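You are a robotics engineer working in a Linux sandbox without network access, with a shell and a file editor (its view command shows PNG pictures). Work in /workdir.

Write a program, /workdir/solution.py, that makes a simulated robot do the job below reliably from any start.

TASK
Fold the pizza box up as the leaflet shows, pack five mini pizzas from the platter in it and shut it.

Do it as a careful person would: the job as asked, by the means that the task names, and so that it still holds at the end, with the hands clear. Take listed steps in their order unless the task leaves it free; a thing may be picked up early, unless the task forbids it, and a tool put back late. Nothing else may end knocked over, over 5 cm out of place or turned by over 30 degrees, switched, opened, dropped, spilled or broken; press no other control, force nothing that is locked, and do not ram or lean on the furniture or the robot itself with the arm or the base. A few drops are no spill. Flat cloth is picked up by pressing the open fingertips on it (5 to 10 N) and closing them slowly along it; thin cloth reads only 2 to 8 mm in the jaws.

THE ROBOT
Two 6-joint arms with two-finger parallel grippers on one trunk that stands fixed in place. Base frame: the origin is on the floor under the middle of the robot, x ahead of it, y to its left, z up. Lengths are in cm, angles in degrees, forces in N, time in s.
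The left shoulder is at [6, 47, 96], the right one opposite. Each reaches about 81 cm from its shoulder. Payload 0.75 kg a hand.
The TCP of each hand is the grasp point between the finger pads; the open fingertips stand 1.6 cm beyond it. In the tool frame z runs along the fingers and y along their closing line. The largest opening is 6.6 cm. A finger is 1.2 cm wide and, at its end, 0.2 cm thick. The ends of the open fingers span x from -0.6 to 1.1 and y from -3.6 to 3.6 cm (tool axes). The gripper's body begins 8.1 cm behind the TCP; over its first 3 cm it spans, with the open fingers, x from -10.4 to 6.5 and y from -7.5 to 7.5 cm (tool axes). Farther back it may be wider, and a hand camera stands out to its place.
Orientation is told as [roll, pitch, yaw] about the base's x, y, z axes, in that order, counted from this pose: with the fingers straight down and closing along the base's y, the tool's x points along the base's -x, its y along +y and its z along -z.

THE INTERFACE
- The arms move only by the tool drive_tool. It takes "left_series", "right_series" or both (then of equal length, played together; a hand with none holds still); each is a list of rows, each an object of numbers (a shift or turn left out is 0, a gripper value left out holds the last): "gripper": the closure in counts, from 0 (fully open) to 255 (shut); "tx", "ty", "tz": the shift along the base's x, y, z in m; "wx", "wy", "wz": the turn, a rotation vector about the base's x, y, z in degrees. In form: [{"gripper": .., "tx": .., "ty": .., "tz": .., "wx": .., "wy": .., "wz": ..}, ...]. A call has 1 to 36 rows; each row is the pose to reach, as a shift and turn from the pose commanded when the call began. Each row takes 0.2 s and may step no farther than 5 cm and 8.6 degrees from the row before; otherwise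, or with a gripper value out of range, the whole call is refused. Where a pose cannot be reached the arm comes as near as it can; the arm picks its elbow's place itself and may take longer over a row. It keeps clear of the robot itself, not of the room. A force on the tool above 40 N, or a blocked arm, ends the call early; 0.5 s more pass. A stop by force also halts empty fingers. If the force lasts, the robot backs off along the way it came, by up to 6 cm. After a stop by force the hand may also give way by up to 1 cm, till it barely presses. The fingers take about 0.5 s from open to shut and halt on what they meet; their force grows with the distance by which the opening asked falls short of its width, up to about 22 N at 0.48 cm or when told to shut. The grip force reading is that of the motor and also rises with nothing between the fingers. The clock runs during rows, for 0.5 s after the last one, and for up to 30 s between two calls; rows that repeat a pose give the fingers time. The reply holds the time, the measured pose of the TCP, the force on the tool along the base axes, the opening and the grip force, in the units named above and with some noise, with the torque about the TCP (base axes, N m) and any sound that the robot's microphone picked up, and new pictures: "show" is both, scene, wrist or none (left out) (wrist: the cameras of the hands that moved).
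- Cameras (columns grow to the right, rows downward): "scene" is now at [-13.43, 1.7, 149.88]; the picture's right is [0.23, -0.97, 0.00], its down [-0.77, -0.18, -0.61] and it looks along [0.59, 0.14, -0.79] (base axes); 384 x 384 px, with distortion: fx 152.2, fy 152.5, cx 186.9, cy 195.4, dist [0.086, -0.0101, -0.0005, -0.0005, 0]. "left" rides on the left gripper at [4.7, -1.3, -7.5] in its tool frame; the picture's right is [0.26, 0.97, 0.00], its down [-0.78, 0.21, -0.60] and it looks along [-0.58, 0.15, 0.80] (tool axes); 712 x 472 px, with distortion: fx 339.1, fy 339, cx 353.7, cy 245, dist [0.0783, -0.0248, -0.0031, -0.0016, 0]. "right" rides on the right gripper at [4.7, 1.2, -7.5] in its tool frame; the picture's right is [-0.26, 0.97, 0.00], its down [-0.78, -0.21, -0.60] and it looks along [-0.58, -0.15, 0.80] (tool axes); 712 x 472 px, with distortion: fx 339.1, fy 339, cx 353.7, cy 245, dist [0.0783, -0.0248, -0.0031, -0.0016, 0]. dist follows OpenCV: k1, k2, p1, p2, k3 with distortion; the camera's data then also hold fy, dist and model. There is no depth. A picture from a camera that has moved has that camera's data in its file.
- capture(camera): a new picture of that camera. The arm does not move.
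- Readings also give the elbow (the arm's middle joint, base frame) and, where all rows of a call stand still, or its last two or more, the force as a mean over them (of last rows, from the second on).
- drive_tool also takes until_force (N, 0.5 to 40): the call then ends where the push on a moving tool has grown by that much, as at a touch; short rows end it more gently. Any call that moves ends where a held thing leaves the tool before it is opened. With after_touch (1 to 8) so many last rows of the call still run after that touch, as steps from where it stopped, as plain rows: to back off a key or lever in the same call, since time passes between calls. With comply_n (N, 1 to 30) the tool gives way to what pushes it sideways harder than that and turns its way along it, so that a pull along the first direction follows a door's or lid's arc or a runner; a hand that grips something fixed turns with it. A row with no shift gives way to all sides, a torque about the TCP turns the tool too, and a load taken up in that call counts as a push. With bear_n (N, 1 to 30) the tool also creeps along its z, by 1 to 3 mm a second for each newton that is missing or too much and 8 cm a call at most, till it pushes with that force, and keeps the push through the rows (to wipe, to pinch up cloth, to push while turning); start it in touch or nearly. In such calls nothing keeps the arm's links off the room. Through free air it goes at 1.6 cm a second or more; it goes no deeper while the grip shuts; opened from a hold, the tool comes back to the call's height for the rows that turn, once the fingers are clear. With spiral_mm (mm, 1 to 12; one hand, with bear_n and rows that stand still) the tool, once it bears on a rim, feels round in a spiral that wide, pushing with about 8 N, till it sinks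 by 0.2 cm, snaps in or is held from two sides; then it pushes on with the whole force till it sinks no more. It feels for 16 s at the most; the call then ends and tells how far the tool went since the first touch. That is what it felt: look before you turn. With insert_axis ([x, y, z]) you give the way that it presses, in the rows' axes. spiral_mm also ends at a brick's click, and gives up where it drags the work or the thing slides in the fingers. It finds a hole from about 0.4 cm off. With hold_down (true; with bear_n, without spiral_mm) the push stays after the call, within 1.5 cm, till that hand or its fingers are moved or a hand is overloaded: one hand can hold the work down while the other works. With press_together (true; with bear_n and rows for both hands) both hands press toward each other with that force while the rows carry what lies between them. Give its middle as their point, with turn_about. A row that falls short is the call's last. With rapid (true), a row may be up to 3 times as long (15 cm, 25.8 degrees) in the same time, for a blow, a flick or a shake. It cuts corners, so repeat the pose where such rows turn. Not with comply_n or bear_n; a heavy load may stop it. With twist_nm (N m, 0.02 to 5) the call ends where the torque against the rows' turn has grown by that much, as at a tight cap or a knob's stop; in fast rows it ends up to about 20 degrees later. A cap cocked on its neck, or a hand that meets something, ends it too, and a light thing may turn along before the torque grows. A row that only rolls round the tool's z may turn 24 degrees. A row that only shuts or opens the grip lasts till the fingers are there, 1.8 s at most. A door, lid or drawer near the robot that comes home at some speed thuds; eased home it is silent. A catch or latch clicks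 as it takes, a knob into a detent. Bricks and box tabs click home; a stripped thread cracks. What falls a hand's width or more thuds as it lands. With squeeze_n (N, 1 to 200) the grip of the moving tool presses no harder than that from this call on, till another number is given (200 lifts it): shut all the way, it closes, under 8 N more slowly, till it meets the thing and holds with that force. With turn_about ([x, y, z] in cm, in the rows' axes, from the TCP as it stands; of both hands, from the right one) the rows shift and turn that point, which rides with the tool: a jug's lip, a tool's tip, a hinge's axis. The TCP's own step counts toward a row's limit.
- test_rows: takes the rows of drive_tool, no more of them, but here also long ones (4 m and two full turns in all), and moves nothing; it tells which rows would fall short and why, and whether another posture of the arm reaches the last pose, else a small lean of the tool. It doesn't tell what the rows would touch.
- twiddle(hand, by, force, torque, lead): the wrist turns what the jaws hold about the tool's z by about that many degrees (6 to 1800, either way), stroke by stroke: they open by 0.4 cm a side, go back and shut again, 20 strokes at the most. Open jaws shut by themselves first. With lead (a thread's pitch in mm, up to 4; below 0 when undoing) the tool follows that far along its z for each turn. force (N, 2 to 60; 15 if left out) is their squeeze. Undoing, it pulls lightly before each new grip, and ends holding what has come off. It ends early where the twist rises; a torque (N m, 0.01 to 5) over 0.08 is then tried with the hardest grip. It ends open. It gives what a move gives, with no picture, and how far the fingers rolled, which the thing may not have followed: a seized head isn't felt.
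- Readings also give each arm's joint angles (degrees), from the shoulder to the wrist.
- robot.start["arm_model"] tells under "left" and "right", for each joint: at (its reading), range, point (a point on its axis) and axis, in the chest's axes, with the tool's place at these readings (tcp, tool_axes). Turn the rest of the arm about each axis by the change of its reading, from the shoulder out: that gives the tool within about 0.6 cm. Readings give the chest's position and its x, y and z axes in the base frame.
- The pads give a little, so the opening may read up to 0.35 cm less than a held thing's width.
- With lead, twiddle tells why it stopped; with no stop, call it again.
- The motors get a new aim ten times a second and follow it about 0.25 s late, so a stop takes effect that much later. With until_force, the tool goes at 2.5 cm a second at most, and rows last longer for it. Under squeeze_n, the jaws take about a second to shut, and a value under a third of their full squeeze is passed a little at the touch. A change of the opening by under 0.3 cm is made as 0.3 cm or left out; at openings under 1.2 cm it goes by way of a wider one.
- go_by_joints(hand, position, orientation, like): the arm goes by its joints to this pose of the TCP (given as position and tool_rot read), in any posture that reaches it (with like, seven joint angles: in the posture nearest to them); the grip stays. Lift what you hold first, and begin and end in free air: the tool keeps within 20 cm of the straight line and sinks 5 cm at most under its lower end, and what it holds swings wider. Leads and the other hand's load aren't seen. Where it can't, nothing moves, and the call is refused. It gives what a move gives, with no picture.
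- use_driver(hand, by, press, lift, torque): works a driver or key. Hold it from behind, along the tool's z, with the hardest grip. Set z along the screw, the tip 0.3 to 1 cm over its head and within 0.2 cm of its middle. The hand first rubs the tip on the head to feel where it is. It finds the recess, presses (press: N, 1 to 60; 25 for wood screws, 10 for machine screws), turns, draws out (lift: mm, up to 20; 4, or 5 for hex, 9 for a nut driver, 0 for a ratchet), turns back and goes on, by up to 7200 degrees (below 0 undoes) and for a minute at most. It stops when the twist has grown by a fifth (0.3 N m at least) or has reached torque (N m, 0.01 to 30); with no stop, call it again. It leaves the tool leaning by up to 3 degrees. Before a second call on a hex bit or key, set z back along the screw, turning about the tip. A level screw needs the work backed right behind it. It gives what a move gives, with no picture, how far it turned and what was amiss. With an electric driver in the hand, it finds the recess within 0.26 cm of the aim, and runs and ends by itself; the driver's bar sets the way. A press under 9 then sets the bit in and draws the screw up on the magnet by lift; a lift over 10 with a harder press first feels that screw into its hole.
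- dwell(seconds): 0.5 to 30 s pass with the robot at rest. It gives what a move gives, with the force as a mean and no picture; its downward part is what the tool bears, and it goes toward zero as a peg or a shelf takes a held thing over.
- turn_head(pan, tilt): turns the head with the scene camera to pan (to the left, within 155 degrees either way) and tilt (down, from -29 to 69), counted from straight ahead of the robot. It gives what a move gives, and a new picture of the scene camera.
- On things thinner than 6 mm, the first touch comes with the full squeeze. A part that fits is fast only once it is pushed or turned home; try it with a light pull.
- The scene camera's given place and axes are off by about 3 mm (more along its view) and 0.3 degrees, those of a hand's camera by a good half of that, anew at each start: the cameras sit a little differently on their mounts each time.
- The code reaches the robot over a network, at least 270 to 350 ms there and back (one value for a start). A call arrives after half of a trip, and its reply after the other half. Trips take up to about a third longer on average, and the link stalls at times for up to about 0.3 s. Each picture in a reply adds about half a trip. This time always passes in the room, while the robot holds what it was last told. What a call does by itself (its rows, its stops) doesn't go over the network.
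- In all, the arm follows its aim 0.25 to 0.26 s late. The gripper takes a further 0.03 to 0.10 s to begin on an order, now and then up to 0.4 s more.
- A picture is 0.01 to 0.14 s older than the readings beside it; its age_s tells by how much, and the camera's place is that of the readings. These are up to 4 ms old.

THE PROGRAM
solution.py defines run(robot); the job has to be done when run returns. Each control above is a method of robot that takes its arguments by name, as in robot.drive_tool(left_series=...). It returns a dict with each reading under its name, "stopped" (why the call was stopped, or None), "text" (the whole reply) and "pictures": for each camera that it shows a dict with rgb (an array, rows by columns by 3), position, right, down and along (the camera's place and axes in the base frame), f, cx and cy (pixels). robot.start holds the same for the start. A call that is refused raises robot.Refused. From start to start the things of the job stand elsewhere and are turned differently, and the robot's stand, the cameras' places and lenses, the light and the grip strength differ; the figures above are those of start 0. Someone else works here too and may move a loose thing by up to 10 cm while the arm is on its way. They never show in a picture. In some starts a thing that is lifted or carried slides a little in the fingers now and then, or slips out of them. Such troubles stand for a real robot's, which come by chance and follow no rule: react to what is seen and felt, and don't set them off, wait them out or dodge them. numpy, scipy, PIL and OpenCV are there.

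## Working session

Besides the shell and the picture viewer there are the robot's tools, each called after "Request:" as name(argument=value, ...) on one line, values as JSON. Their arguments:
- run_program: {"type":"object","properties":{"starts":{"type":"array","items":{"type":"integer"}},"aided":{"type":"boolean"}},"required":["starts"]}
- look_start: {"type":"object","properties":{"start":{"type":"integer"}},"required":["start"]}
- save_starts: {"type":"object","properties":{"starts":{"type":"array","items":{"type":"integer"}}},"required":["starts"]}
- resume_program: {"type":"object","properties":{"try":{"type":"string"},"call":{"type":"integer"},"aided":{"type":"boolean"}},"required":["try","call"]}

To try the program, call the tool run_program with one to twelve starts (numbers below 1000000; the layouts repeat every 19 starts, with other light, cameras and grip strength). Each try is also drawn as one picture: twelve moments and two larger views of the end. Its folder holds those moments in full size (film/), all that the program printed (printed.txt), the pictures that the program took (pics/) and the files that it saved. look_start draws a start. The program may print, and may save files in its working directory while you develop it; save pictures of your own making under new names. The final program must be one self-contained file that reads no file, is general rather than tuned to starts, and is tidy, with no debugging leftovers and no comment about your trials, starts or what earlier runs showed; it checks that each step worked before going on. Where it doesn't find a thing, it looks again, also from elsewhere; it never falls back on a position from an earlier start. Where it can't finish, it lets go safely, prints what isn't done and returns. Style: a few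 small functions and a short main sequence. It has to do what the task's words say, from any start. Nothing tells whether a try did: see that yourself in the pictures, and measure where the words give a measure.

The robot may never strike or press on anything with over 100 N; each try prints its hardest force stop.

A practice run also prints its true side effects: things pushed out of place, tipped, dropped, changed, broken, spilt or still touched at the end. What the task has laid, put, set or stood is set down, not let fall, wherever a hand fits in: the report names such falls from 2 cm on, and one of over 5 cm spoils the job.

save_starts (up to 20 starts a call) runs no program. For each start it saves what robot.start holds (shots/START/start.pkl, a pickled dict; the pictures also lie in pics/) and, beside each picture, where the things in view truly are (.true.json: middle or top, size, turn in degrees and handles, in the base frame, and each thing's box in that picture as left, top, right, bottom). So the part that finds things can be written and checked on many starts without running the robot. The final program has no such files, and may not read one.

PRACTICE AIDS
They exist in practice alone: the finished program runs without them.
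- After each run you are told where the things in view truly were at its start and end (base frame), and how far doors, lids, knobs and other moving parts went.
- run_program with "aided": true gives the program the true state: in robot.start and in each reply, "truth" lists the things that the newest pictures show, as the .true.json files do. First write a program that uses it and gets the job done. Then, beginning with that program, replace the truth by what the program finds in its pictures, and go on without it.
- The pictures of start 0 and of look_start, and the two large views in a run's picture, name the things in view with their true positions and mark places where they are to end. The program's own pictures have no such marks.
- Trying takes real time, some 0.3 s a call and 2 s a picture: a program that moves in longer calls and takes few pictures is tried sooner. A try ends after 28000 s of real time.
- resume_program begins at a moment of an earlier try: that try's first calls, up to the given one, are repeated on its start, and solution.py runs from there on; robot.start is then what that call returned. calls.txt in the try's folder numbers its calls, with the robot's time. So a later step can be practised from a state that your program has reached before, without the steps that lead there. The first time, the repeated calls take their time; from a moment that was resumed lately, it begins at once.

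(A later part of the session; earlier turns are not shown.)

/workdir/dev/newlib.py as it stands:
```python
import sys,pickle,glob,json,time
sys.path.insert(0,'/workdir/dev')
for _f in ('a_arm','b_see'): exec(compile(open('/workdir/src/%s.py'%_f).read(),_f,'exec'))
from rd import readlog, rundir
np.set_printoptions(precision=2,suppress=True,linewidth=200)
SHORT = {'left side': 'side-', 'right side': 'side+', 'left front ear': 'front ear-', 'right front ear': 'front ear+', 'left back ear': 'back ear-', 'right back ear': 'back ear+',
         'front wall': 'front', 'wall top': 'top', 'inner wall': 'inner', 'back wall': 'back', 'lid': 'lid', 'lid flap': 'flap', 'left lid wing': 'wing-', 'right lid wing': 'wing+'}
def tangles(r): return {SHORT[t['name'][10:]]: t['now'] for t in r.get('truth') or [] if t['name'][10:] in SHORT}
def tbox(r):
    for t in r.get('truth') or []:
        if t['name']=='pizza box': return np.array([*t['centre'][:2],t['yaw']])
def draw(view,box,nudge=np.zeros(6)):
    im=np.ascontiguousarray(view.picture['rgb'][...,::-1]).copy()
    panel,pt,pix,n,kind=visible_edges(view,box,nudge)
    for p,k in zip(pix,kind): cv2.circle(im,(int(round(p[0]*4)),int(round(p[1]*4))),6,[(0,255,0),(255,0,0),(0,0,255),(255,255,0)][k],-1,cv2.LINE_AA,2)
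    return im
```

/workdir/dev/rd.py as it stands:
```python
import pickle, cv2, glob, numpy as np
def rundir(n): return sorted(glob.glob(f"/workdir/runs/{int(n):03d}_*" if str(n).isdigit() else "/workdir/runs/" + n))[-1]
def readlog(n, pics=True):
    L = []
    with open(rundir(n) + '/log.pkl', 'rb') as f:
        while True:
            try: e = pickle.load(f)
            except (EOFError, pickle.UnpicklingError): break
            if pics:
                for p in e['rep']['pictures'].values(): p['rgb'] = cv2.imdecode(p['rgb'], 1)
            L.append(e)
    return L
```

```bash
cd /workdir; cat dev/mk.sh dev/harness.py dev/x_lib.py dev/mock.py dev/t_calls.py
```

```text
#!/bin/bash
# dev/mk.sh [UNTIL-step|-] [run call step]   |  dev/mk.sh plain
cd /workdir
cat src/[a-e]_*.py > solution.py
[ "$1" = plain ] && exit
U=None; [ -n "$1" ] && [ "$1" != - ] && U="'$1'"
R=None; [ -n "$2" ] && R="('$(ls -d /workdir/runs/$2* | tail -1)', $3, '$4')"
{ echo; cat dev/logrobot.py; echo "LIMIT, UNTIL, RESUME = ${LIMIT:-4500}, $U, $R"; cat dev/harness.py; [ -n "$EXTRA" ] && cat $EXTRA; } >> solution.py
python3 -c "import solution" && echo built


# ================================================================ DEV HARNESS
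import pickle, traceback, sys
np.set_printoptions(precision=2, suppress=True, linewidth=200)
SHORT = {'left side': 'side-', 'right side': 'side+', 'left front ear': 'front ear-', 'right front ear': 'front ear+', 'left back ear': 'back ear-', 'right back ear': 'back ear+',
         'front wall': 'front', 'wall top': 'top', 'inner wall': 'inner', 'back wall': 'back', 'lid': 'lid', 'lid flap': 'flap', 'left lid wing': 'wing-', 'right lid wing': 'wing+'}
def _ab(n): return n.replace('front ear', 'fe').replace('back ear', 'be')
_plain_run = run
_out = []
def print(*a, **k):
    import builtins
    if not _out: _out.append(open('dev.txt', 'w'))
    builtins.print(*a, file=_out[0], flush=True)
    if str(a[0]).startswith(('END', 'Stopped', 'Traceback')): builtins.print(*a)
def run(robot):
    log = Log(robot, LIMIT); base = RESUME[1] if RESUME else 0; last = {}
    put0 = log.put
    def put(name, kw, rep):
        last['rep'] = rep; put0(name, kw, rep)
        if rep.get('stopped') or 'heard' in rep.get('text', '') or 'out of reach' in rep.get('text', ''):
            print('  #%d %s' % (base + log.n - 1, rep.get('stopped') or ''), *[l[:120] for l in rep['text'].split('\n') if 'heard' in l or 'out of reach' in l])
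    log.put = put
    def truth():
        T = last['rep'].get('truth') or []
        b = [np.array([*t['centre'][:2], t['yaw']]) for t in T if t['name'] == 'pizza box']
        return (b[0] if b else None), {SHORT[t['name'][10:]]: t['now'] for t in T if t['name'][10:] in SHORT}
    def state(bench):
        return dict(arms=[dict(vars(a)) for a in bench.rig.arms], heard=bench.rig.heard, todo=[bench.todo[a] for a in bench.rig.arms],
                    boxes=[b and (b.place, b.yaw, b.angles) for b in (bench.box, bench.home)], guesses=bench.guesses, step=last.get('step'),
                    more={k: v for k, v in vars(bench).items() if k not in ('robot', 'rig', 'left', 'right', 'box', 'home', 'guesses', 'todo')})
    def save(bench): pickle.dump(state(bench), open('st_%03d.pkl' % (base + log.n - 1), 'wb'))
    def show(bench, what):
        b, a = truth(); box = bench.box
        err = '' if b is None else 'err %.2f %.2f %.1f' % (*(box.place[:2] - b[:2]), wrapped(box.yaw - b[2]))
        pairs = ['%s %.0f/%s' % (_ab(n), v, '%.0f' % a[n] if n in a else '?') for n, v in box.angles.items()
                 if n in last.get('unsure', ()) or abs(v - a.get(n, v)) > 4]
        print('#%d %.0fs %s (%.1f %.1f %.0f) %s %s | %s' % (base + log.n - 1, last.get('clock', 0), what, *box.place[:2], box.yaw, err, last.get('fit', ''), ' '.join(pairs)), flush=True)
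        last['fit'] = ''
    def caller(): return [f.name for f in traceback.extract_stack()[:-2] if f.name not in ('<lambda>', 'insist')][-1]
    look0, search0, track0, insist0, calib0, fit0 = Bench.look, Bench.search, track, Bench.insist, calibrate, fit_arms
    def look(self, *a, **k):
        last['unsure'] = [n for g in self.guesses for n in g]
        log.note = dict(look=state(self), args=(a[0].name, a[1:]))
        try: return look0(self, *a, **k)
        finally: last['clock'] = last['rep'].get('clock', 0); show(self, caller()); save(self)
    def search(self, *a, **k):
        try: return search0(self, *a, **k)
        finally: show(self, 'search')
    def tracked(*a, **k):
        f = track0(*a, **k); last['fit'] = last.get('fit', '') + '[%d %.2f]' % (f.count, f.agreement); return f
    def calib(bench, arms):
        try: calib0(bench, arms)
        finally:
            show(bench, 'calibrated z %.2f' % bench.box.place[2]); save(bench)
            for a in arms: print('   ', a.name, np.degrees(a.error[:6]), a.error[6:9], np.degrees(a.error[9:]), a.softness[:, 1:3].ravel())
    def fitted(arms, sights, box):
        r = fit0(arms, sights, box); print('    misfit', ' '.join('%s%.1f' % (s[0].name[0], m) for s, m in zip(sights, r[1]))); return r
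    Bench.look, Bench.search = look, search; globals().update(track=tracked, calibrate=calib, fit_arms=fitted)
    init0 = Bench.__init__
    def init(self, robot):
        init0(self, robot); last['bench'] = self
        if RESUME:
            s = pickle.load(open(RESUME[0] + '/st_%03d.pkl' % RESUME[1], 'rb'))
            for a, d, t in zip(self.rig.arms, s['arms'], s['todo']): vars(a).update(d); self.todo[a] = t
            self.box, self.home = [b and Box(*b) for b in s['boxes']]; self.guesses, self.rig.heard = s['guesses'], s['heard']; vars(self).update(s['more'])
    Bench.__init__ = init
    names = [s.__name__ for s in STEPS]
    first = names.index(RESUME[2]) if RESUME else 0
    def wrap(step):
        def go(bench):
            last['step'] = step.__name__; save(bench); print('== %s at #%d' % (step.__name__, base + log.n - 1), flush=True); step(bench)
        go.__name__ = step.__name__; return go
    globals()['STEPS'] = [wrap(s) for s in STEPS[first:names.index(UNTIL) + 1 if UNTIL else None]]
    try: _plain_run(log)
    except Exception: print(traceback.format_exc())
    r = log.capture(camera='scene'); b, a = truth()
    print('END', b, ' '.join('%s %.0f' % (_ab(n), v) for n, v in a.items()))
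def probe(bench, arm, what, keys, reply):
    T = reply.get('truth') or []; a = {SHORT[t['name'][10:]]: t['now'] for t in T if t['name'][10:] in SHORT}
    b = [np.array([*t['centre'][:2], t['yaw']]) for t in T if t['name'] == 'pizza box']
    p, R = arm.pose(arm.q); w = arm.width; pg, Rg = arm.pose(arm.goal)
    tips = [bench.box.local(p + R @ np.array([0.3, s * w / 2, TIP])) for s in (-1, 1)]
    print(what, *tips, 'e', (p + R[:, 2] * TIP - pg - Rg[:, 2] * TIP) @ bench.box.axes, np.round(np.degrees(rotvec(R @ Rg.T)) @ bench.box.axes, 1), 'F', np.round(np.array(reply[arm.name + '_ft_force']) @ bench.box.axes),
          'w %.2f/%.2f/%.0f' % (w, arm.gap, reply[arm.name + '_finger_force']), ' '.join('%s %.1f' % (_ab(k), a[k]) for k in keys if k in a), *b)
def stepwise(bench, arm, keys, chunk, stages=None):
    k = 0
    while bench.todo[arm]:
        plan, options = bench.todo[arm].pop(0)
        n = chunk if stages is None or k in stages else len(plan)
        for i in range(0, len(plan), n):
            probe(bench, arm, '%d.%d' % (k, i), keys, bench.rig.play(arm, plan[i:i + n], **options))
        k += 1
"""Kinematic mock: runs the job with perfect looks; reports hand-hand clearance and hand-box clearance in flights."""
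import sys, pickle, glob, traceback
sys.path.insert(0,'/workdir/dev')
for _f in sorted(glob.glob('/workdir/src/[a-e]_*.py')): exec(compile(open(_f).read(),_f,'exec'))
np.set_printoptions(precision=1,suppress=True,linewidth=200)
def hand_balls(s, gap):
    B = [(0.3, k * (gap / 2 + y), z, r) for k in (-1, 1) for y, z, r in ((0.15, 1.1, 0.5), (0.4, 0, 0.8), (0.7, -1.6, 1.15), (0.9, -3.6, 1.7), (0.7, -6.0, 2.3))]
    B += [(0, y, -9.5, 2.4) for y in (-5.8, -3, 0, 3, 5.8)] + [(0, 0, z, 3.3) for z in (-12.5, -16, -20)]
    B += [(-8.0, 0, -11.3, 3.0), (-4.5, 0, -12.3, 1.6), (5.2, 1.2 * s, -8.3, 1.5), (3, 1.0 * s, -9.5, 1.3)]
    return np.array(B)
def arm_balls(arm, q, gap):
    p, R, _, pt = arm.chain(q); B = hand_balls(arm.sign, gap)
    fore = pt[3] + (pt[2] - pt[3]) * np.linspace(0.1, 1, 8)[:, None]
    return np.vstack([np.c_[p + B[:, :3] @ R.T, B[:, 3]], np.c_[fore, np.full(8, 3.0)]])
def apart(A, B):
    return (np.linalg.norm(A[:, None, :3] - B[None, :, :3], axis=2) - A[:, None, 3] - B[None, :, 3]).min()
def box_clear(box, B):
    best=(99,None)
    for i,(turn,shift) in enumerate(zip(*box.frames())):
        l=(B[:,:3]-shift)@turn
        out=np.maximum((l[:,:2]@OUTWARD[i].T-(OUTLINES[i]*OUTWARD[i]).sum(1)).max(1),0)
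        d=np.hypot(out,l[:,2])-B[:,3]-0.15
        if d.min()<best[0]: best=(d.min(),NAMES[i]+'/%d'%d.argmin())
    return best
class Refused(Exception): pass
class Fake:
    Refused=Refused
    def __init__(s,start):
        s.start=start; s.arms={n:Arm(n,start) for n in ('left','right')}
        s.q={n:a.q.copy() for n,a in s.arms.items()}; s.cmd={n:a.command for n,a in s.arms.items()}; s.gap={n:6.6 for n in s.arms}
        s.clock=0; s.calls=0; s.trace=[]; s.pics=0
    def reply(s,show=None):
        r={'stopped':None,'text':'heard: click, click','pictures':{c:None for c in ('left','right','scene')}}
        s.calls+=1; s.clock+=0.9; s.pics+=bool(show)
        for n,a in s.arms.items():
            p,R=a.forward(s.q[n]); r[n+'_position']=p; r[n+'_tool_rot']=Rotation.from_matrix(R@DOWN).as_euler('xyz',degrees=True)
            r[n+'_joint angles']=np.insert(np.degrees(s.q[n]),2,0); r[n+'_grip_width']=max(s.gap[n],5)
        return r
    def drive_tool(s,show=None,**kw):
        for n,a in s.arms.items():
            rows=kw.get(n+'_series')
            if not rows: continue
            assert len(rows)<=36
            p0,R0=s.cmd[n]; pp,Rp=p0,R0
            for r in rows:
                p=p0+100*np.array([r['tx'],r['ty'],r['tz']]); R=rotation(np.radians([r['wx'],r['wy'],r['wz']]))@R0
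                assert np.linalg.norm(p-pp)<=5 and np.degrees(np.linalg.norm(rotvec(R@Rp.T)))<=8.6
                pp,Rp=p,R; s.gap[n]=OPEN*(1-r['gripper']/255)
                q=a.inverse(p,R,s.q[n])
                if q is None: print('   !! command out of reach',n,p); continue
                real=s.bench.rig.arms[n=='right']
                s.q[n]=q-real.lead(q)-real.strain(q,real.push)*0
            s.cmd[n]=(p,R)
        s.clock+=0.2*max(len(kw.get(n+'_series') or []) for n in s.arms)
        return s.reply(show)
    def go_by_joints(s,hand,position,orientation,like):
        R=Rotation.from_euler('xyz',orientation,degrees=True).as_matrix()@DOWN; s.cmd[hand]=(np.array(position),R)
        q=s.arms[hand].inverse(np.array(position),R,np.radians(np.delete(like,2))); d=np.abs(q-s.q[hand]).max()
        if d>0.2: print('   go_by_joints big',hand,np.degrees(q-s.q[hand]))
        s.q[hand]=q-s.bench.rig.arms[hand=='right'].lead(q)
        return s.reply()
    def turn_head(s,**kw): return s.reply(True)
def main(n,verbose=True,jitter=(0,0,0)):
    global View, calibrate, free_place, find_box, pizzas_in_box, next_pizza, close_sight
    start=pickle.load(open('/workdir/shots/%d/start.pkl'%n,'rb'))
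    import json
    things=json.load(open('/workdir/shots/%d/pics/000_scene.true.json'%n))['things']
    tb=[t for t in things if t['name']=='pizza box'][0]; pizzas=[np.array(t['centre']) for t in things if t['name']=='mini pizza']
    for c in ('left','right'):
        for t in json.load(open('/workdir/shots/%d/pics/000_%s.true.json'%(n,c)))['things']:
            if t['name']=='mini pizza' and all(np.linalg.norm(p-t['centre'])>1 for p in pizzas): pizzas.append(np.array(t['centre']))
    robot=Fake(start); bench=Bench(robot); robot.bench=bench; packed=[]
    def report(what,flight):
        tr,robot.trace=robot.trace,[]
        if not tr: return
        hh=min(apart(arm_balls(bench.left,q['left'],g['left']),arm_balls(bench.right,q['right'],g['right'])) for _,q,g in tr)
        name=tr[0][0]; arm=bench.rig.arms[name=='right']
        balls=[arm_balls(arm,q[name],g[name]) for _,q,g in tr]
        bc=min((box_clear(bench.box,B if flight else B[10:]) for B in balls),key=lambda x:x[0])
        low=min((B[(0 if flight else 10):,2]-B[(0 if flight else 10):,3]).min() for B in balls)-74
        deck=min(np.min(np.hypot(np.maximum(B[:,0]-17,0),np.maximum(B[:,2]-83.3,0))-B[:,3]) for B in balls)
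        flag=('HANDS ' if hh<1.5 else '')+('BOX ' if bc[0]<(1 if flight else 0.3) else '')+('LOW ' if low<(3 if flight else 1) else '')+('DECK ' if deck<1.5 else '')
        q=np.degrees([t[1][name] for t in tr])
        if verbose or flag: print('  %-5s %-28s rows %3d hands %5.1f box %5.1f %-14s low %4.1f deck %4.1f q5 %4.0f..%4.0f q3>%3.0f %s'%(name,what,len(tr),hh,bc[0],bc[1],low,deck,q[:,4].min(),q[:,4].max(),q[:,2].min(),flag))
    def caller():
        return '/'.join([f.name for f in traceback.extract_stack() if f.filename.endswith(('d_bench.py','e_job.py')) and f.name not in ('<lambda>','insist','do','begin','go_on','finish','photograph','view')][-2:])
    fly0,play0=bench.rig.fly,bench.rig.play; state={'fly':False}
    def fly(arm,q,gap):
        state['fly']=True; fly0(arm,q,gap); state['fly']=False; report('fly '+caller(),True)
    def play(arm,plan,**o):
        for q,g,_ in plan: robot.trace.append((arm.name,{a.name:(q if a is arm else a.goal) for a in bench.rig.arms},{a.name:(g if a is arm else a.gap) for a in bench.rig.arms}))
        r=play0(arm,plan,**o)
        if not state['fly']: report(caller(),False)
        return r
    bench.rig.fly,bench.rig.play=fly,play
    begin0=bench.begin
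    def begin(arm,movements):
        k=[0]
        def counted():
            for m in movements:
                k[0]+=1; yield m
        r=begin0(arm,counted())
        if k[0]>1: print('        (choice %d) %s'%(k[0],caller()))
        return r
    bench.begin=begin
    class View:
        def __init__(s,*a): pass
    Arm.camera=lambda s,p,q:(None,None)
    bench.overview=lambda attempt=0: robot.turn_head()
    def look(arm,target,distance=18,tilt=20):
        # the world changes first
        bench.box=bench.guessed(bench.guesses[0]); bench.guesses=[{}]
        a=bench.box.angles
        for e in ('back ear+','back ear-'): pass
        bench.view(arm,np.array(target,float),distance,tilt)
    bench.look=look
    find_box=lambda view,box,yaws,within: Box([*tb['centre'][:2],74],tb['yaw']) if within>50 else bench.box
    def calibrate(bench,arms):
        for arm in arms: take_shots(bench,arm)
    free_place=lambda view,box,x,front,y: Box([x+jitter[0],y+1+jitter[1],74],jitter[2],box.angles)
    def pizzas_in_box(bench):
        bench.look(bench.right,(0,0,0),20,10); return list(packed)
    def next_pizza(bench):
        return bench.box.local(pizzas[len(packed)%len(pizzas)])
    def close_sight(bench,source,movements):
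        bench.begin(bench.right,movements); bench.todo[bench.right]=[]; return source,True
    global pack_one
    if not hasattr(main,'pack0'): main.pack0=pack_one
    def pack_one(bench,target): main.pack0(bench,target); packed.append(target)
    for step in STEPS:
        if verbose: print(step.__name__, 'calls',robot.calls,'clock',round(robot.clock),'pics',robot.pics)
        try: step(bench)
        except Trouble as t: print('TROUBLE',n,step.__name__,t); return
    bench.park(*bench.rig.arms)
    print(n,'done calls',robot.calls,'clock',round(robot.clock),'pics',robot.pics,{k:round(v) for k,v in bench.box.angles.items()} if verbose else '')
if __name__=='__main__':
    if len(sys.argv)==2: main(int(sys.argv[1]))
    else:
        for n in sys.argv[1:]: print('start',n); main(int(n),False)
from newlib import *
L=readlog(sys.argv[1],False); a,b=int(sys.argv[2]),int(sys.argv[3]); keys=sys.argv[4].split(',') if len(sys.argv)>4 else []
import os
base=int(os.environ.get('BASE',0))
sts=sorted(glob.glob(rundir(sys.argv[1])+'/st_*.pkl'))
for e in L[a-base:b-base+1]:
    n=e['n']+base; r=e['rep']
    if 'left_position' not in r: print(n,e['name']); continue
    S=pickle.load(open(([s for s in sts if int(s[-7:-4])<n] or sts)[-1],'rb')); box=Box(*S['boxes'][0]); out=''
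    for i,h in enumerate(('left','right')):
        if h+'_series' in e['kw']:
            arm=Arm(h,r); arm.error=S['arms'][i]['error']; p,R=arm.pose(arm.q); w=r[h+'_grip_width']
            tips=[box.local(p+R@np.array([0.3,s*w/2,TIP])) for s in (-1,1)]
            out+='%s %d rows tips %s %s F%s w%.2f/%.0f '%(h[0],len(e['kw'][h+'_series']),tips[0],tips[1],np.round(np.array(r[h+'_ft_force'])@box.axes),w,r[h+'_finger_force'])
    t=tangles(r); tb=tbox(r)
    print(n,e['name'][:5],out,' '.join('%s %.0f'%(k,t[k]) for k in keys if k in t),'' if tb is None else tb,r['stopped'] or '')
```

```bash
cd /workdir; cat dev/newlib.py; grep -n "def " dev/prim.py; sed -n '/def roll/,/^def curl/p' dev/prim.py | head -150
```

```text
import sys,pickle,glob,json,time
sys.path.insert(0,'/workdir/dev')
for _f in ('a_arm','b_see'): exec(compile(open('/workdir/src/%s.py'%_f).read(),_f,'exec'))
from rd import readlog, rundir
np.set_printoptions(precision=2,suppress=True,linewidth=200)
SHORT = {'left side': 'side-', 'right side': 'side+', 'left front ear': 'front ear-', 'right front ear': 'front ear+', 'left back ear': 'back ear-', 'right back ear': 'back ear+',
         'front wall': 'front', 'wall top': 'top', 'inner wall': 'inner', 'back wall': 'back', 'lid': 'lid', 'lid flap': 'flap', 'left lid wing': 'wing-', 'right lid wing': 'wing+'}
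def tangles(r): return {SHORT[t['name'][10:]]: t['now'] for t in r.get('truth') or [] if t['name'][10:] in SHORT}
def tbox(r):
    for t in r.get('truth') or []:
        if t['name']=='pizza box': return np.array([*t['centre'][:2],t['yaw']])
def draw(view,box,nudge=np.zeros(6)):
    im=np.ascontiguousarray(view.picture['rgb'][...,::-1]).copy()
    panel,pt,pix,n,kind=visible_edges(view,box,nudge)
    for p,k in zip(pix,kind): cv2.circle(im,(int(round(p[0]*4)),int(round(p[1]*4))),6,[(0,255,0),(255,0,0),(0,0,255),(255,255,0)][k],-1,cv2.LINE_AA,2)
    return im
1:def wall_frame(d, th):
4:def stroke(D, a, name, h, d, e, Ln, gamma, top, beta=5, pre=6, k0=1.0, stops=(), far=None):
10:    def tip(th):
13:    def force(th):
28:def ear(D, a, s, m, gamma, top=145, beta=0, stops=()):
32:    def pose(psi, off=0.0, rho=3.9, dz=0.0):
44:def unhold(D, a, u=0, v=None):
48:def roll(D, a, gamma, way, beta=27, u=0.0, approach=True, fmax=24):
50:    def pose(al, ps, beta, off=0.0, dz=0.0, gap=None, f=0.0):
69:def grasp(D, a, s, v, gamma, th=93, press=6):
74:def ungrasp(D, a, s):
78:def tuck(D, a, gamma, steps, u=0.0):
85:def curl(D, a, name, h, d, e, Ln, gam, phi1, sq=12, press=16, shut=(), th0=None, stops=()):
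90:    def pose(phi, gap, cmd, z=0.0, f=0.0):
93:    def span(phi):
109:def curl(D, a, name, h, d, e, Ln, gam, top=178, phimax=36, sq=9, press=28, th0=None, every=6, ff=5):
128:    def pose(phi, gap, cmd, z=0.0, f=0.0, g=0.0):
143:def lid_pt(tau, P, b=None):
146:def raise_lid(D, a, s=-1, top=85):
148:    def P(tau, g, dz=0.0):
158:def swing_lid(D, a, taus, gam=10, u=0.0, approach=True, t0=None):
160:    def P(tau, out=0.0, dz=0.0):
171:def swing_lid(D, a, taus, approach=True, t0=None, u=0.0, f=0):
173:    def P(tau, out=0.0, dz=0.0):
182:def pack(D, a, spots, sq=4.5):
196:def close(D, L, Rr, f=8):
214:def drag(D, a, uv, goal, tilt=20, f=12, daz=0):
223:def close(D, L, Rr, b=2.5):
230:def tuck_flap(D, L, Rr, b=2.5, a=2.8, tau0=158):
232:    def V(tau, th, off=0.0, f=0.0, a=a):
def roll(D, a, gamma, way, beta=27, u=0.0, approach=True, fmax=24):
    box = D.upd(); A = D.angles(); al0, ps0 = A.get('front', 0), A.get('top', 0) + A.get('inner', 0)
    def pose(al, ps, beta, off=0.0, dz=0.0, gap=None, f=0.0):
        top = min(max(ps / 2, ps - 12), 90); Rf, tf = frames(dict(front=al, top=top, inner=ps - top))['inner']
        p = Rf @ np.array([u, -19.2, -0.15 - off]) + tf; R, k = orient(box, (0, -1), (1, 0), -beta, gamma); a.side = -k
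        o = wall_frame((0, -1), al)[1]
        g = np.clip((0.25 - (p - [0, -10.16, 0.15]) @ o) / np.sin(np.radians(al + beta)), 4.4 if ps < 91 else 0, 6.6) if gap is None else gap
        return put(box, p + UP * dz, R, padtip(g, -k, gamma), g) + Fb(box, Rf[:, 2] * f)
    if approach:
        D.fly({a: pose(al0, ps0, beta, 1.8, 4)[:3]}, 'above')
        D.go(a, [pose(al0, ps0, beta, 1.8), pose(al0, ps0, beta, 0.5)] + [pose(al, ps0, beta, 0.4, f=2) for al in np.linspace(al0, way[0][0], 4)], 'wall up')
    for al, ps, b in way:
        D.go(a, [pose(al, ps, b, np.interp(ps, [0, 100], [0.3, 0]), f=5 if ps < 140 else 0)], 'roll %d %d' % (al, ps), 0.6)
        if a.force[2] > fmax: return False
    if ps < 180: return True
    p = pose(90, 180, 0, gap=1.0)
    D.go(a, [p[:2] + (0.0,)] * 4, 'squeeze')
    D.go(a, [p[:2] + (3.0,)] * 3, 'open')
    D.go(a, [(p[0] + UP * 7, p[1], 3.0)], 'up', 1.5, show='both')
    return True

def grasp(D, a, s, v, gamma, th=93, press=6):
    box = D.upd(); R, k = orient(box, (s, 0), (0, -1), th - 90, gamma); a.side = 0
    P = lambda du, z, g, f=0: put(box, [s * (9.65 + du), v, z], R, np.array([0.3, 0, 1.6]), g) + Fb(box, [0, 0, -f])
    D.fly({a: P(0.8, 8, 5.0)[:3]}, 'above')
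    D.go(a, [P(0.8, 1.3, 5.0), P(0.4, 1.3, 3.0), P(0.1, 1.3, 1.5), P(-0.05, 1.3, 0.0), P(-0.05, 1.3, 0.0), P(-0.05, 1.3, 0.0), P(-0.05, 1.3, 0.0, press)], 'grasp')
def ungrasp(D, a, s):
    p, R = a.pose(a.goal); out = rz(D.box[3]) @ np.array([s * 0.8, 0, 0])
    D.go(a, [(p, R, 0.0), (p, R, 2.0), (p + out, R, 5.0), (p + out, R, 5.0), (p + out + UP * 7, R, 5.0)], 'ungrasp', 1.5)

def tuck(D, a, gamma, steps, u=0.0):
    box = D.box
    for z, beta, g, kw in steps:
        R, k = orient(box, (0, -1), (1, 0), -beta, gamma); a.side = -k
        p = put(box, [u, -10.31 + (5 - z) * np.tan(np.radians(min(beta, 0))), z], R, padtip(g if g else a.width + 0.1, k, gamma), g)
        D.go(a, [p] * 2, 'tuck %.1f %d %.1f' % (z, beta, g), 0.4, 3, **kw)

def curl(D, a, name, h, d, e, Ln, gam, phi1, sq=12, press=16, shut=(), th0=None, stops=()):
```

```bash
cd /workdir; cat runs/041_start12/dev.txt | tail -40; echo; cat runs/042_start12/dev.txt | tail -30; ls runs/041_start12 runs/042_start12
```

```text
#115 309s tuck (41.6 6.3 2) err 0.02 0.64 0.1 [70 0.29][127 0.58] | inner 0/4 be- 95/90 fe+ -7/-1
#128 345s tuck (41.7 6.3 2) err 0.13 0.57 0.4 [88 0.19][106 0.51] | fe- 67/74 be- 95/90
#134 362s tuck (41.9 6.3 2) err 0.26 0.64 -0.1 [50 0.51] | fe- 67/74 be- 95/90 fe+ 75/72
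== raise_front at #134
#144 388s push_over (41.5 6.3 2) err -0.06 0.60 0.1 [46 0.08][28 0.02][95 0.45] | front 40/37 inner 0/7 fe- 67/74 be- 95/90 side+ 74/67
== roll_front at #144
#161 444s roll (41.3 6.4 2) err -0.07 0.51 0.0 [43 0.01][110 0.72] | front 48/52 top 54/39 inner 50/64 side- 79/77 fe- 74/77 be- 95/90 side+ 76/77 fe+ 74/78
  #172 stopped in row 16 (right hand): the force on the tool passed its limit at 40 N (the readings are from after the stop); the commanded pose is now the measured one
Trying again to roll the front wall: stopped in row 16 (right hand): the force on the tool passed its limit at 40 N (the readings are from after the stop); the commanded pose is now the measured one
#179 444s search (42.0 6.5 2) err 0.90 0.10 0.0  | front 48/? top 54/? inner 50/? side- 79/76 fe- 74/? be- 95/90 side+ 76/? fe+ 74/?
#181 511s roll_front (41.1 7.0 3) err -0.05 0.58 0.8 [94 0.54] | front 60/? top 46/? inner 47/63 side- 78/76 fe- 80/? be- 95/90 side+ 76/76 fe+ 82/?
  #191 stopped in row 5 (right hand): the force on the tool passed its limit at 40 N (the readings are from after the stop); the commanded pose is now the measured one
Trying again to roll the front wall: stopped in row 5 (right hand): the force on the tool passed its limit at 40 N (the readings are from after the stop); the commanded pose is now the measured one
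#198 511s search (42.0 8.5 3) err 1.00 0.00 -1.2  | front 60/? top 46/? inner 47/? side- 78/75 fe- 80/? be- 95/90 side+ 76/? fe+ 82/?
#200 564s roll_front (41.0 9.0 4) err 0.00 0.53 0.2 [88 0.71] | front 51/? top 53/? inner 43/57 side- 76/75 fe- 82/? be- 95/90 side+ 72/71 fe+ 78/?
  #203  left hand out of reach, approached as far as the arm can: row 9 (row 9: the arm would meet the robot's body; short by 0.
#207 582s swing (41.0 9.0 4) err -0.01 0.52 0.1 [93 0.66] | be- 95/90
  #209  left hand out of reach, approached as far as the arm can: row 9 (row 9: the arm would meet the robot's body; short by 0.
#213 596s swing (41.0 9.0 4) err -0.01 0.51 0.1 [93 0.63] | be- 95/90
  #215  left hand out of reach, approached as far as the arm can: row 9 (row 9: the arm would meet the robot's body; short by 0.
#219 610s swing (41.0 9.0 4) err -0.03 0.54 0.1 [93 0.66] | be- 95/90
  #221  left hand out of reach, approached as far as the arm can: row 9 (row 9: the arm would meet the robot's body; short by 0.
#225 624s swing (41.0 9.0 4) err -0.01 0.52 0.1 [92 0.65] | be- 95/90
  #227  left hand out of reach, approached as far as the arm can: row 9 (row 9: the arm would meet the robot's body; short by 0.
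#231 639s swing (41.0 9.0 4) err -0.00 0.50 0.2 [94 0.68] | be- 95/90
  #233  left hand out of reach, approached as far as the arm can: row 9 (row 9: the arm would meet the robot's body; short by 0.
#237 653s swing (41.0 9.0 4) err -0.00 0.53 0.1 [94 0.67] | be- 95/90
  #239  left hand out of reach, approached as far as the arm can: row 9 (row 9: the arm would meet the robot's body; short by 0.
#243 668s swing (41.0 9.0 4) err -0.04 0.52 0.1 [92 0.61] | be- 95/90
  #245  left hand out of reach, approached as far as the arm can: row 9 (row 9: the arm would meet the robot's body; short by 0.
#249 682s swing (41.0 9.0 4) err -0.03 0.52 0.1 [91 0.58] | be- 95/90
  #251  left hand out of reach, approached as far as the arm can: row 9 (row 9: the arm would meet the robot's body; short by 0.
#255 696s swing (41.0 9.0 4) err -0.05 0.51 0.1 [90 0.58] | be- 95/90
  #257  left hand out of reach, approached as far as the arm can: row 9 (row 9: the arm would meet the robot's body; short by 0.
#261 710s swing (41.0 9.0 4) err -0.01 0.53 0.1 [90 0.61] | be- 95/90
Trying again to roll the front wall: could not slide the box into place
#265 710s search (42.0 8.0 4) err 1.00 -0.50 0.1  | be- 95/90
#267 722s roll_front (41.0 9.0 4) err 0.01 0.53 0.1 [84 0.63] | inner 43/57 fe- 81/76 be- 95/90
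Stopped: could not roll the front wall. Not done: roll front, raise lid, pack, shut.
END [41.   8.5  4. ] wing- 0 be- 90 lid 0 back -0 flap 0 be+ 93 wing+ 0 side- 75

== roll_front at #144
0.0 [ -0.07 -12.47   6.83] [-0.11 -8.58  8.82] e [-0.59  0.45  0.17] [0.1 0.1 0.6] F [-4. -6.  4.] w 4.37/4.40/0 front 90.4 top 15.0 inner 11.8 side- 70.5 side+ 91.9 fe- 94.3 fe+ 89.8 [41.5  5.8  1. ]
0.4 [ -0.19 -11.56   5.18] [-0.21 -7.62  7.26] e [-0.7   0.93  0.35] [ 0.8 -0.2  0.3] F [-1. -1.  8.] w 4.45/4.40/2 front 90.5 top 34.6 inner 20.1 side- 71.3 side+ 92.0 fe- 102.7 fe+ 90.0 [41.5  5.8  1. ]
0.8 [ -0.22 -11.23   4.01] [-0.23 -7.23  6.1 ] e [-0.72  0.61  0.28] [0.6 0.3 0.2] F [-1. -0. 12.] w 4.52/4.40/4 front 87.9 top 60.8 inner 20.1 side- 79.0 side+ 92.0 fe- 110.4 fe+ 90.0 [41.5  5.8  1. ]
0.0 [  0.15 -10.57   3.61] [ 0.12 -7.64  4.89] e [-0.36 -0.    0.3 ] [-0.3  0.1  0.8] F [-12.  -9.  15.] w 3.20/3.16/3 front 78.5 top 86.8 inner 24.1 side- 92.1 side+ 89.9 fe- 102.5 fe+ 89.5 [41.5  6.   3. ]
0.3 [  0.53 -10.4    3.7 ] [ 0.48 -7.06  4.78] e [0.01 0.02 1.34] [ 0.3 -0.1  0.9] F [-15. -14.  21.] w 3.51/3.60/0 front 80.5 top 87.3 inner 23.1 side- 92.1 side+ 90.0 fe- 102.7 fe+ 90.6 [41.6  6.1  3. ]
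0.6 [  0.67 -10.32   3.82] [ 0.61 -6.98  4.75] e [0.14 0.04 1.71] [ 0.6 -0.4  0.9] F [-16. -14.  22.] w 3.47/3.60/0 front 81.1 top 86.6 inner 23.7 side- 92.1 side+ 89.9 fe- 102.8 fe+ 91.1 [41.6  6.2  3. ]
0.0 [  0.92 -10.08   4.37] [ 0.85 -6.71  4.73] e [0.4  0.44 2.43] [ 1.2 -1.3  1.1] F [-14. -18.  24.] w 3.39/3.00/8 front 82.8 top 78.6 inner 34.8 side- 92.0 side+ 88.8 fe- 102.5 fe+ 90.5 [41.8  6.3  4. ]
0.8 [ 0.87 -9.81  4.8 ] [ 0.85 -6.7   4.25] e [0.37 1.21 2.75] [ 2.1 -2.1  0.8] F [-7. -7. 21.] w 3.16/3.00/3 front 88.2 top 50.7 inner 74.5 side- 92.1 side+ 84.7 fe- 102.0 fe+ 90.8 [41.8  6.4  4. ]
0.16 [ 0.88 -9.52  4.68] [ 0.88 -7.77  4.55] e [0.39 0.77 2.65] [ 1.7 -1.6  0. ] F [ 1.  1. 14.] w 1.76/0.00/23 front 90.7 top 40.1 inner 97.8 side- 92.0 side+ 85.1 fe- 98.4 fe+ 92.3 [41.8  6.4  4. ]
0.24 [ 0.89 -9.53  4.66] [ 0.88 -8.2   4.71] e [0.4  0.95 2.59] [ 1.9 -1.7  0.4] F [ 2.  5. 12.] w 1.33/0.00/23 front 90.6 top 40.3 inner 104.7 side- 92.0 side+ 85.5 fe- 96.0 fe+ 91.7 [41.8  6.4  4. ]
0.0 [ 0.88 -9.59  4.57] [ 0.87 -8.23  4.62] e [0.38 0.9  2.5 ] [ 1.9 -1.7  0.3] F [2. 3. 8.] w 1.36/0.00/8 front 89.6 top 51.5 inner 98.4 side- 91.9 side+ 86.3 fe- 89.6 fe+ 90.9 [41.8  6.4  4. ]
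0.4 [ 0.66 -9.68  3.18] [ 0.65 -8.47  3.21] e [0.17 0.74 1.1 ] [ 1.4 -0.9  0.3] F [ 0.  1. 13.] w 1.21/0.00/7 front 89.1 top 73.4 inner 98.1 side- 91.8 side+ 88.1 fe- 89.6 fe+ 89.7 [41.8  6.3  4. ]
0.8 [ 0.6  -9.71  2.84] [ 0.59 -8.42  2.87] e [0.1  0.75 0.85] [ 1.3 -0.7  0.4] F [ 3.  4. 14.] w 1.29/0.00/7 front 89.1 top 73.4 inner 98.1 side- 91.8 side+ 88.2 fe- 89.6 fe+ 89.6 [41.8  6.3  4. ]
0.12 [ 0.56 -9.7   2.54] [ 0.55 -8.41  2.57] e [0.06 0.76 0.75] [ 1.3 -0.6  0.5] F [ 3.  5. 18.] w 1.29/0.00/9 front 89.1 top 73.3 inner 98.3 side- 91.8 side+ 88.2 fe- 89.6 fe+ 89.6 [41.8  6.3  4. ]
1.0 [  0.49 -10.72   2.62] [ 0.49 -7.68  2.64] e [0.   0.31 0.63] [ 0.4 -0.4 -0. ] F [-5. -6.  4.] w 3.04/3.00/1 front 88.2 top 67.5 inner 90.9 side- 91.8 side+ 87.8 fe- 89.6 fe+ 89.4 [41.8  6.3  4. ]
1.4 [  0.18 -10.62   4.94] [ 0.16 -7.58  4.96] e [-0.32  0.41  0.33] [ 0.4 -0.   0.3] F [ 1.  0. -3.] w 3.04/3.00/1 front 80.6 top 53.9 inner 64.8 side- 92.0 side+ 86.7 fe- 89.5 fe+ 88.5 [41.7  6.1  3. ]
1.8 [  0.31 -10.88   8.21] [ 0.3  -7.88  8.22] e [-0.19  0.13  0.11] [0.2 0.1 0.2] F [ 1.  2. -5.] w 3.00/3.00/0 front 51.8 top 45.7 inner 56.0 side- 92.0 side+ 75.8 fe- 89.5 fe+ 78.5 [41.7  6.1  3. ]
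END [41.7  6.1  3. ] wing- 0 lid 0 be- 90 flap 0 back -0 be+ 93 wing+ 0 side- 76
runs/041_start12:
calls.txt
dev.txt
film
film.png
log.pkl
pics
printed.txt
solution.py
st_053.pkl
st_062.pkl
st_071.pkl
st_078.pkl
st_087.pkl
st_095.pkl
st_101.pkl
st_107.pkl
st_115.pkl
st_128.pkl
st_134.pkl
st_144.pkl
st_161.pkl
st_181.pkl
st_200.pkl
st_207.pkl
st_213.pkl
st_219.pkl
st_225.pkl
st_231.pkl
st_237.pkl
st_243.pkl
st_249.pkl
st_255.pkl
st_261.pkl
st_267.pkl

runs/042_start12:
calls.txt
dev.txt
film
film.png
log.pkl
pics
printed.txt
solution.py
st_144.pkl
```

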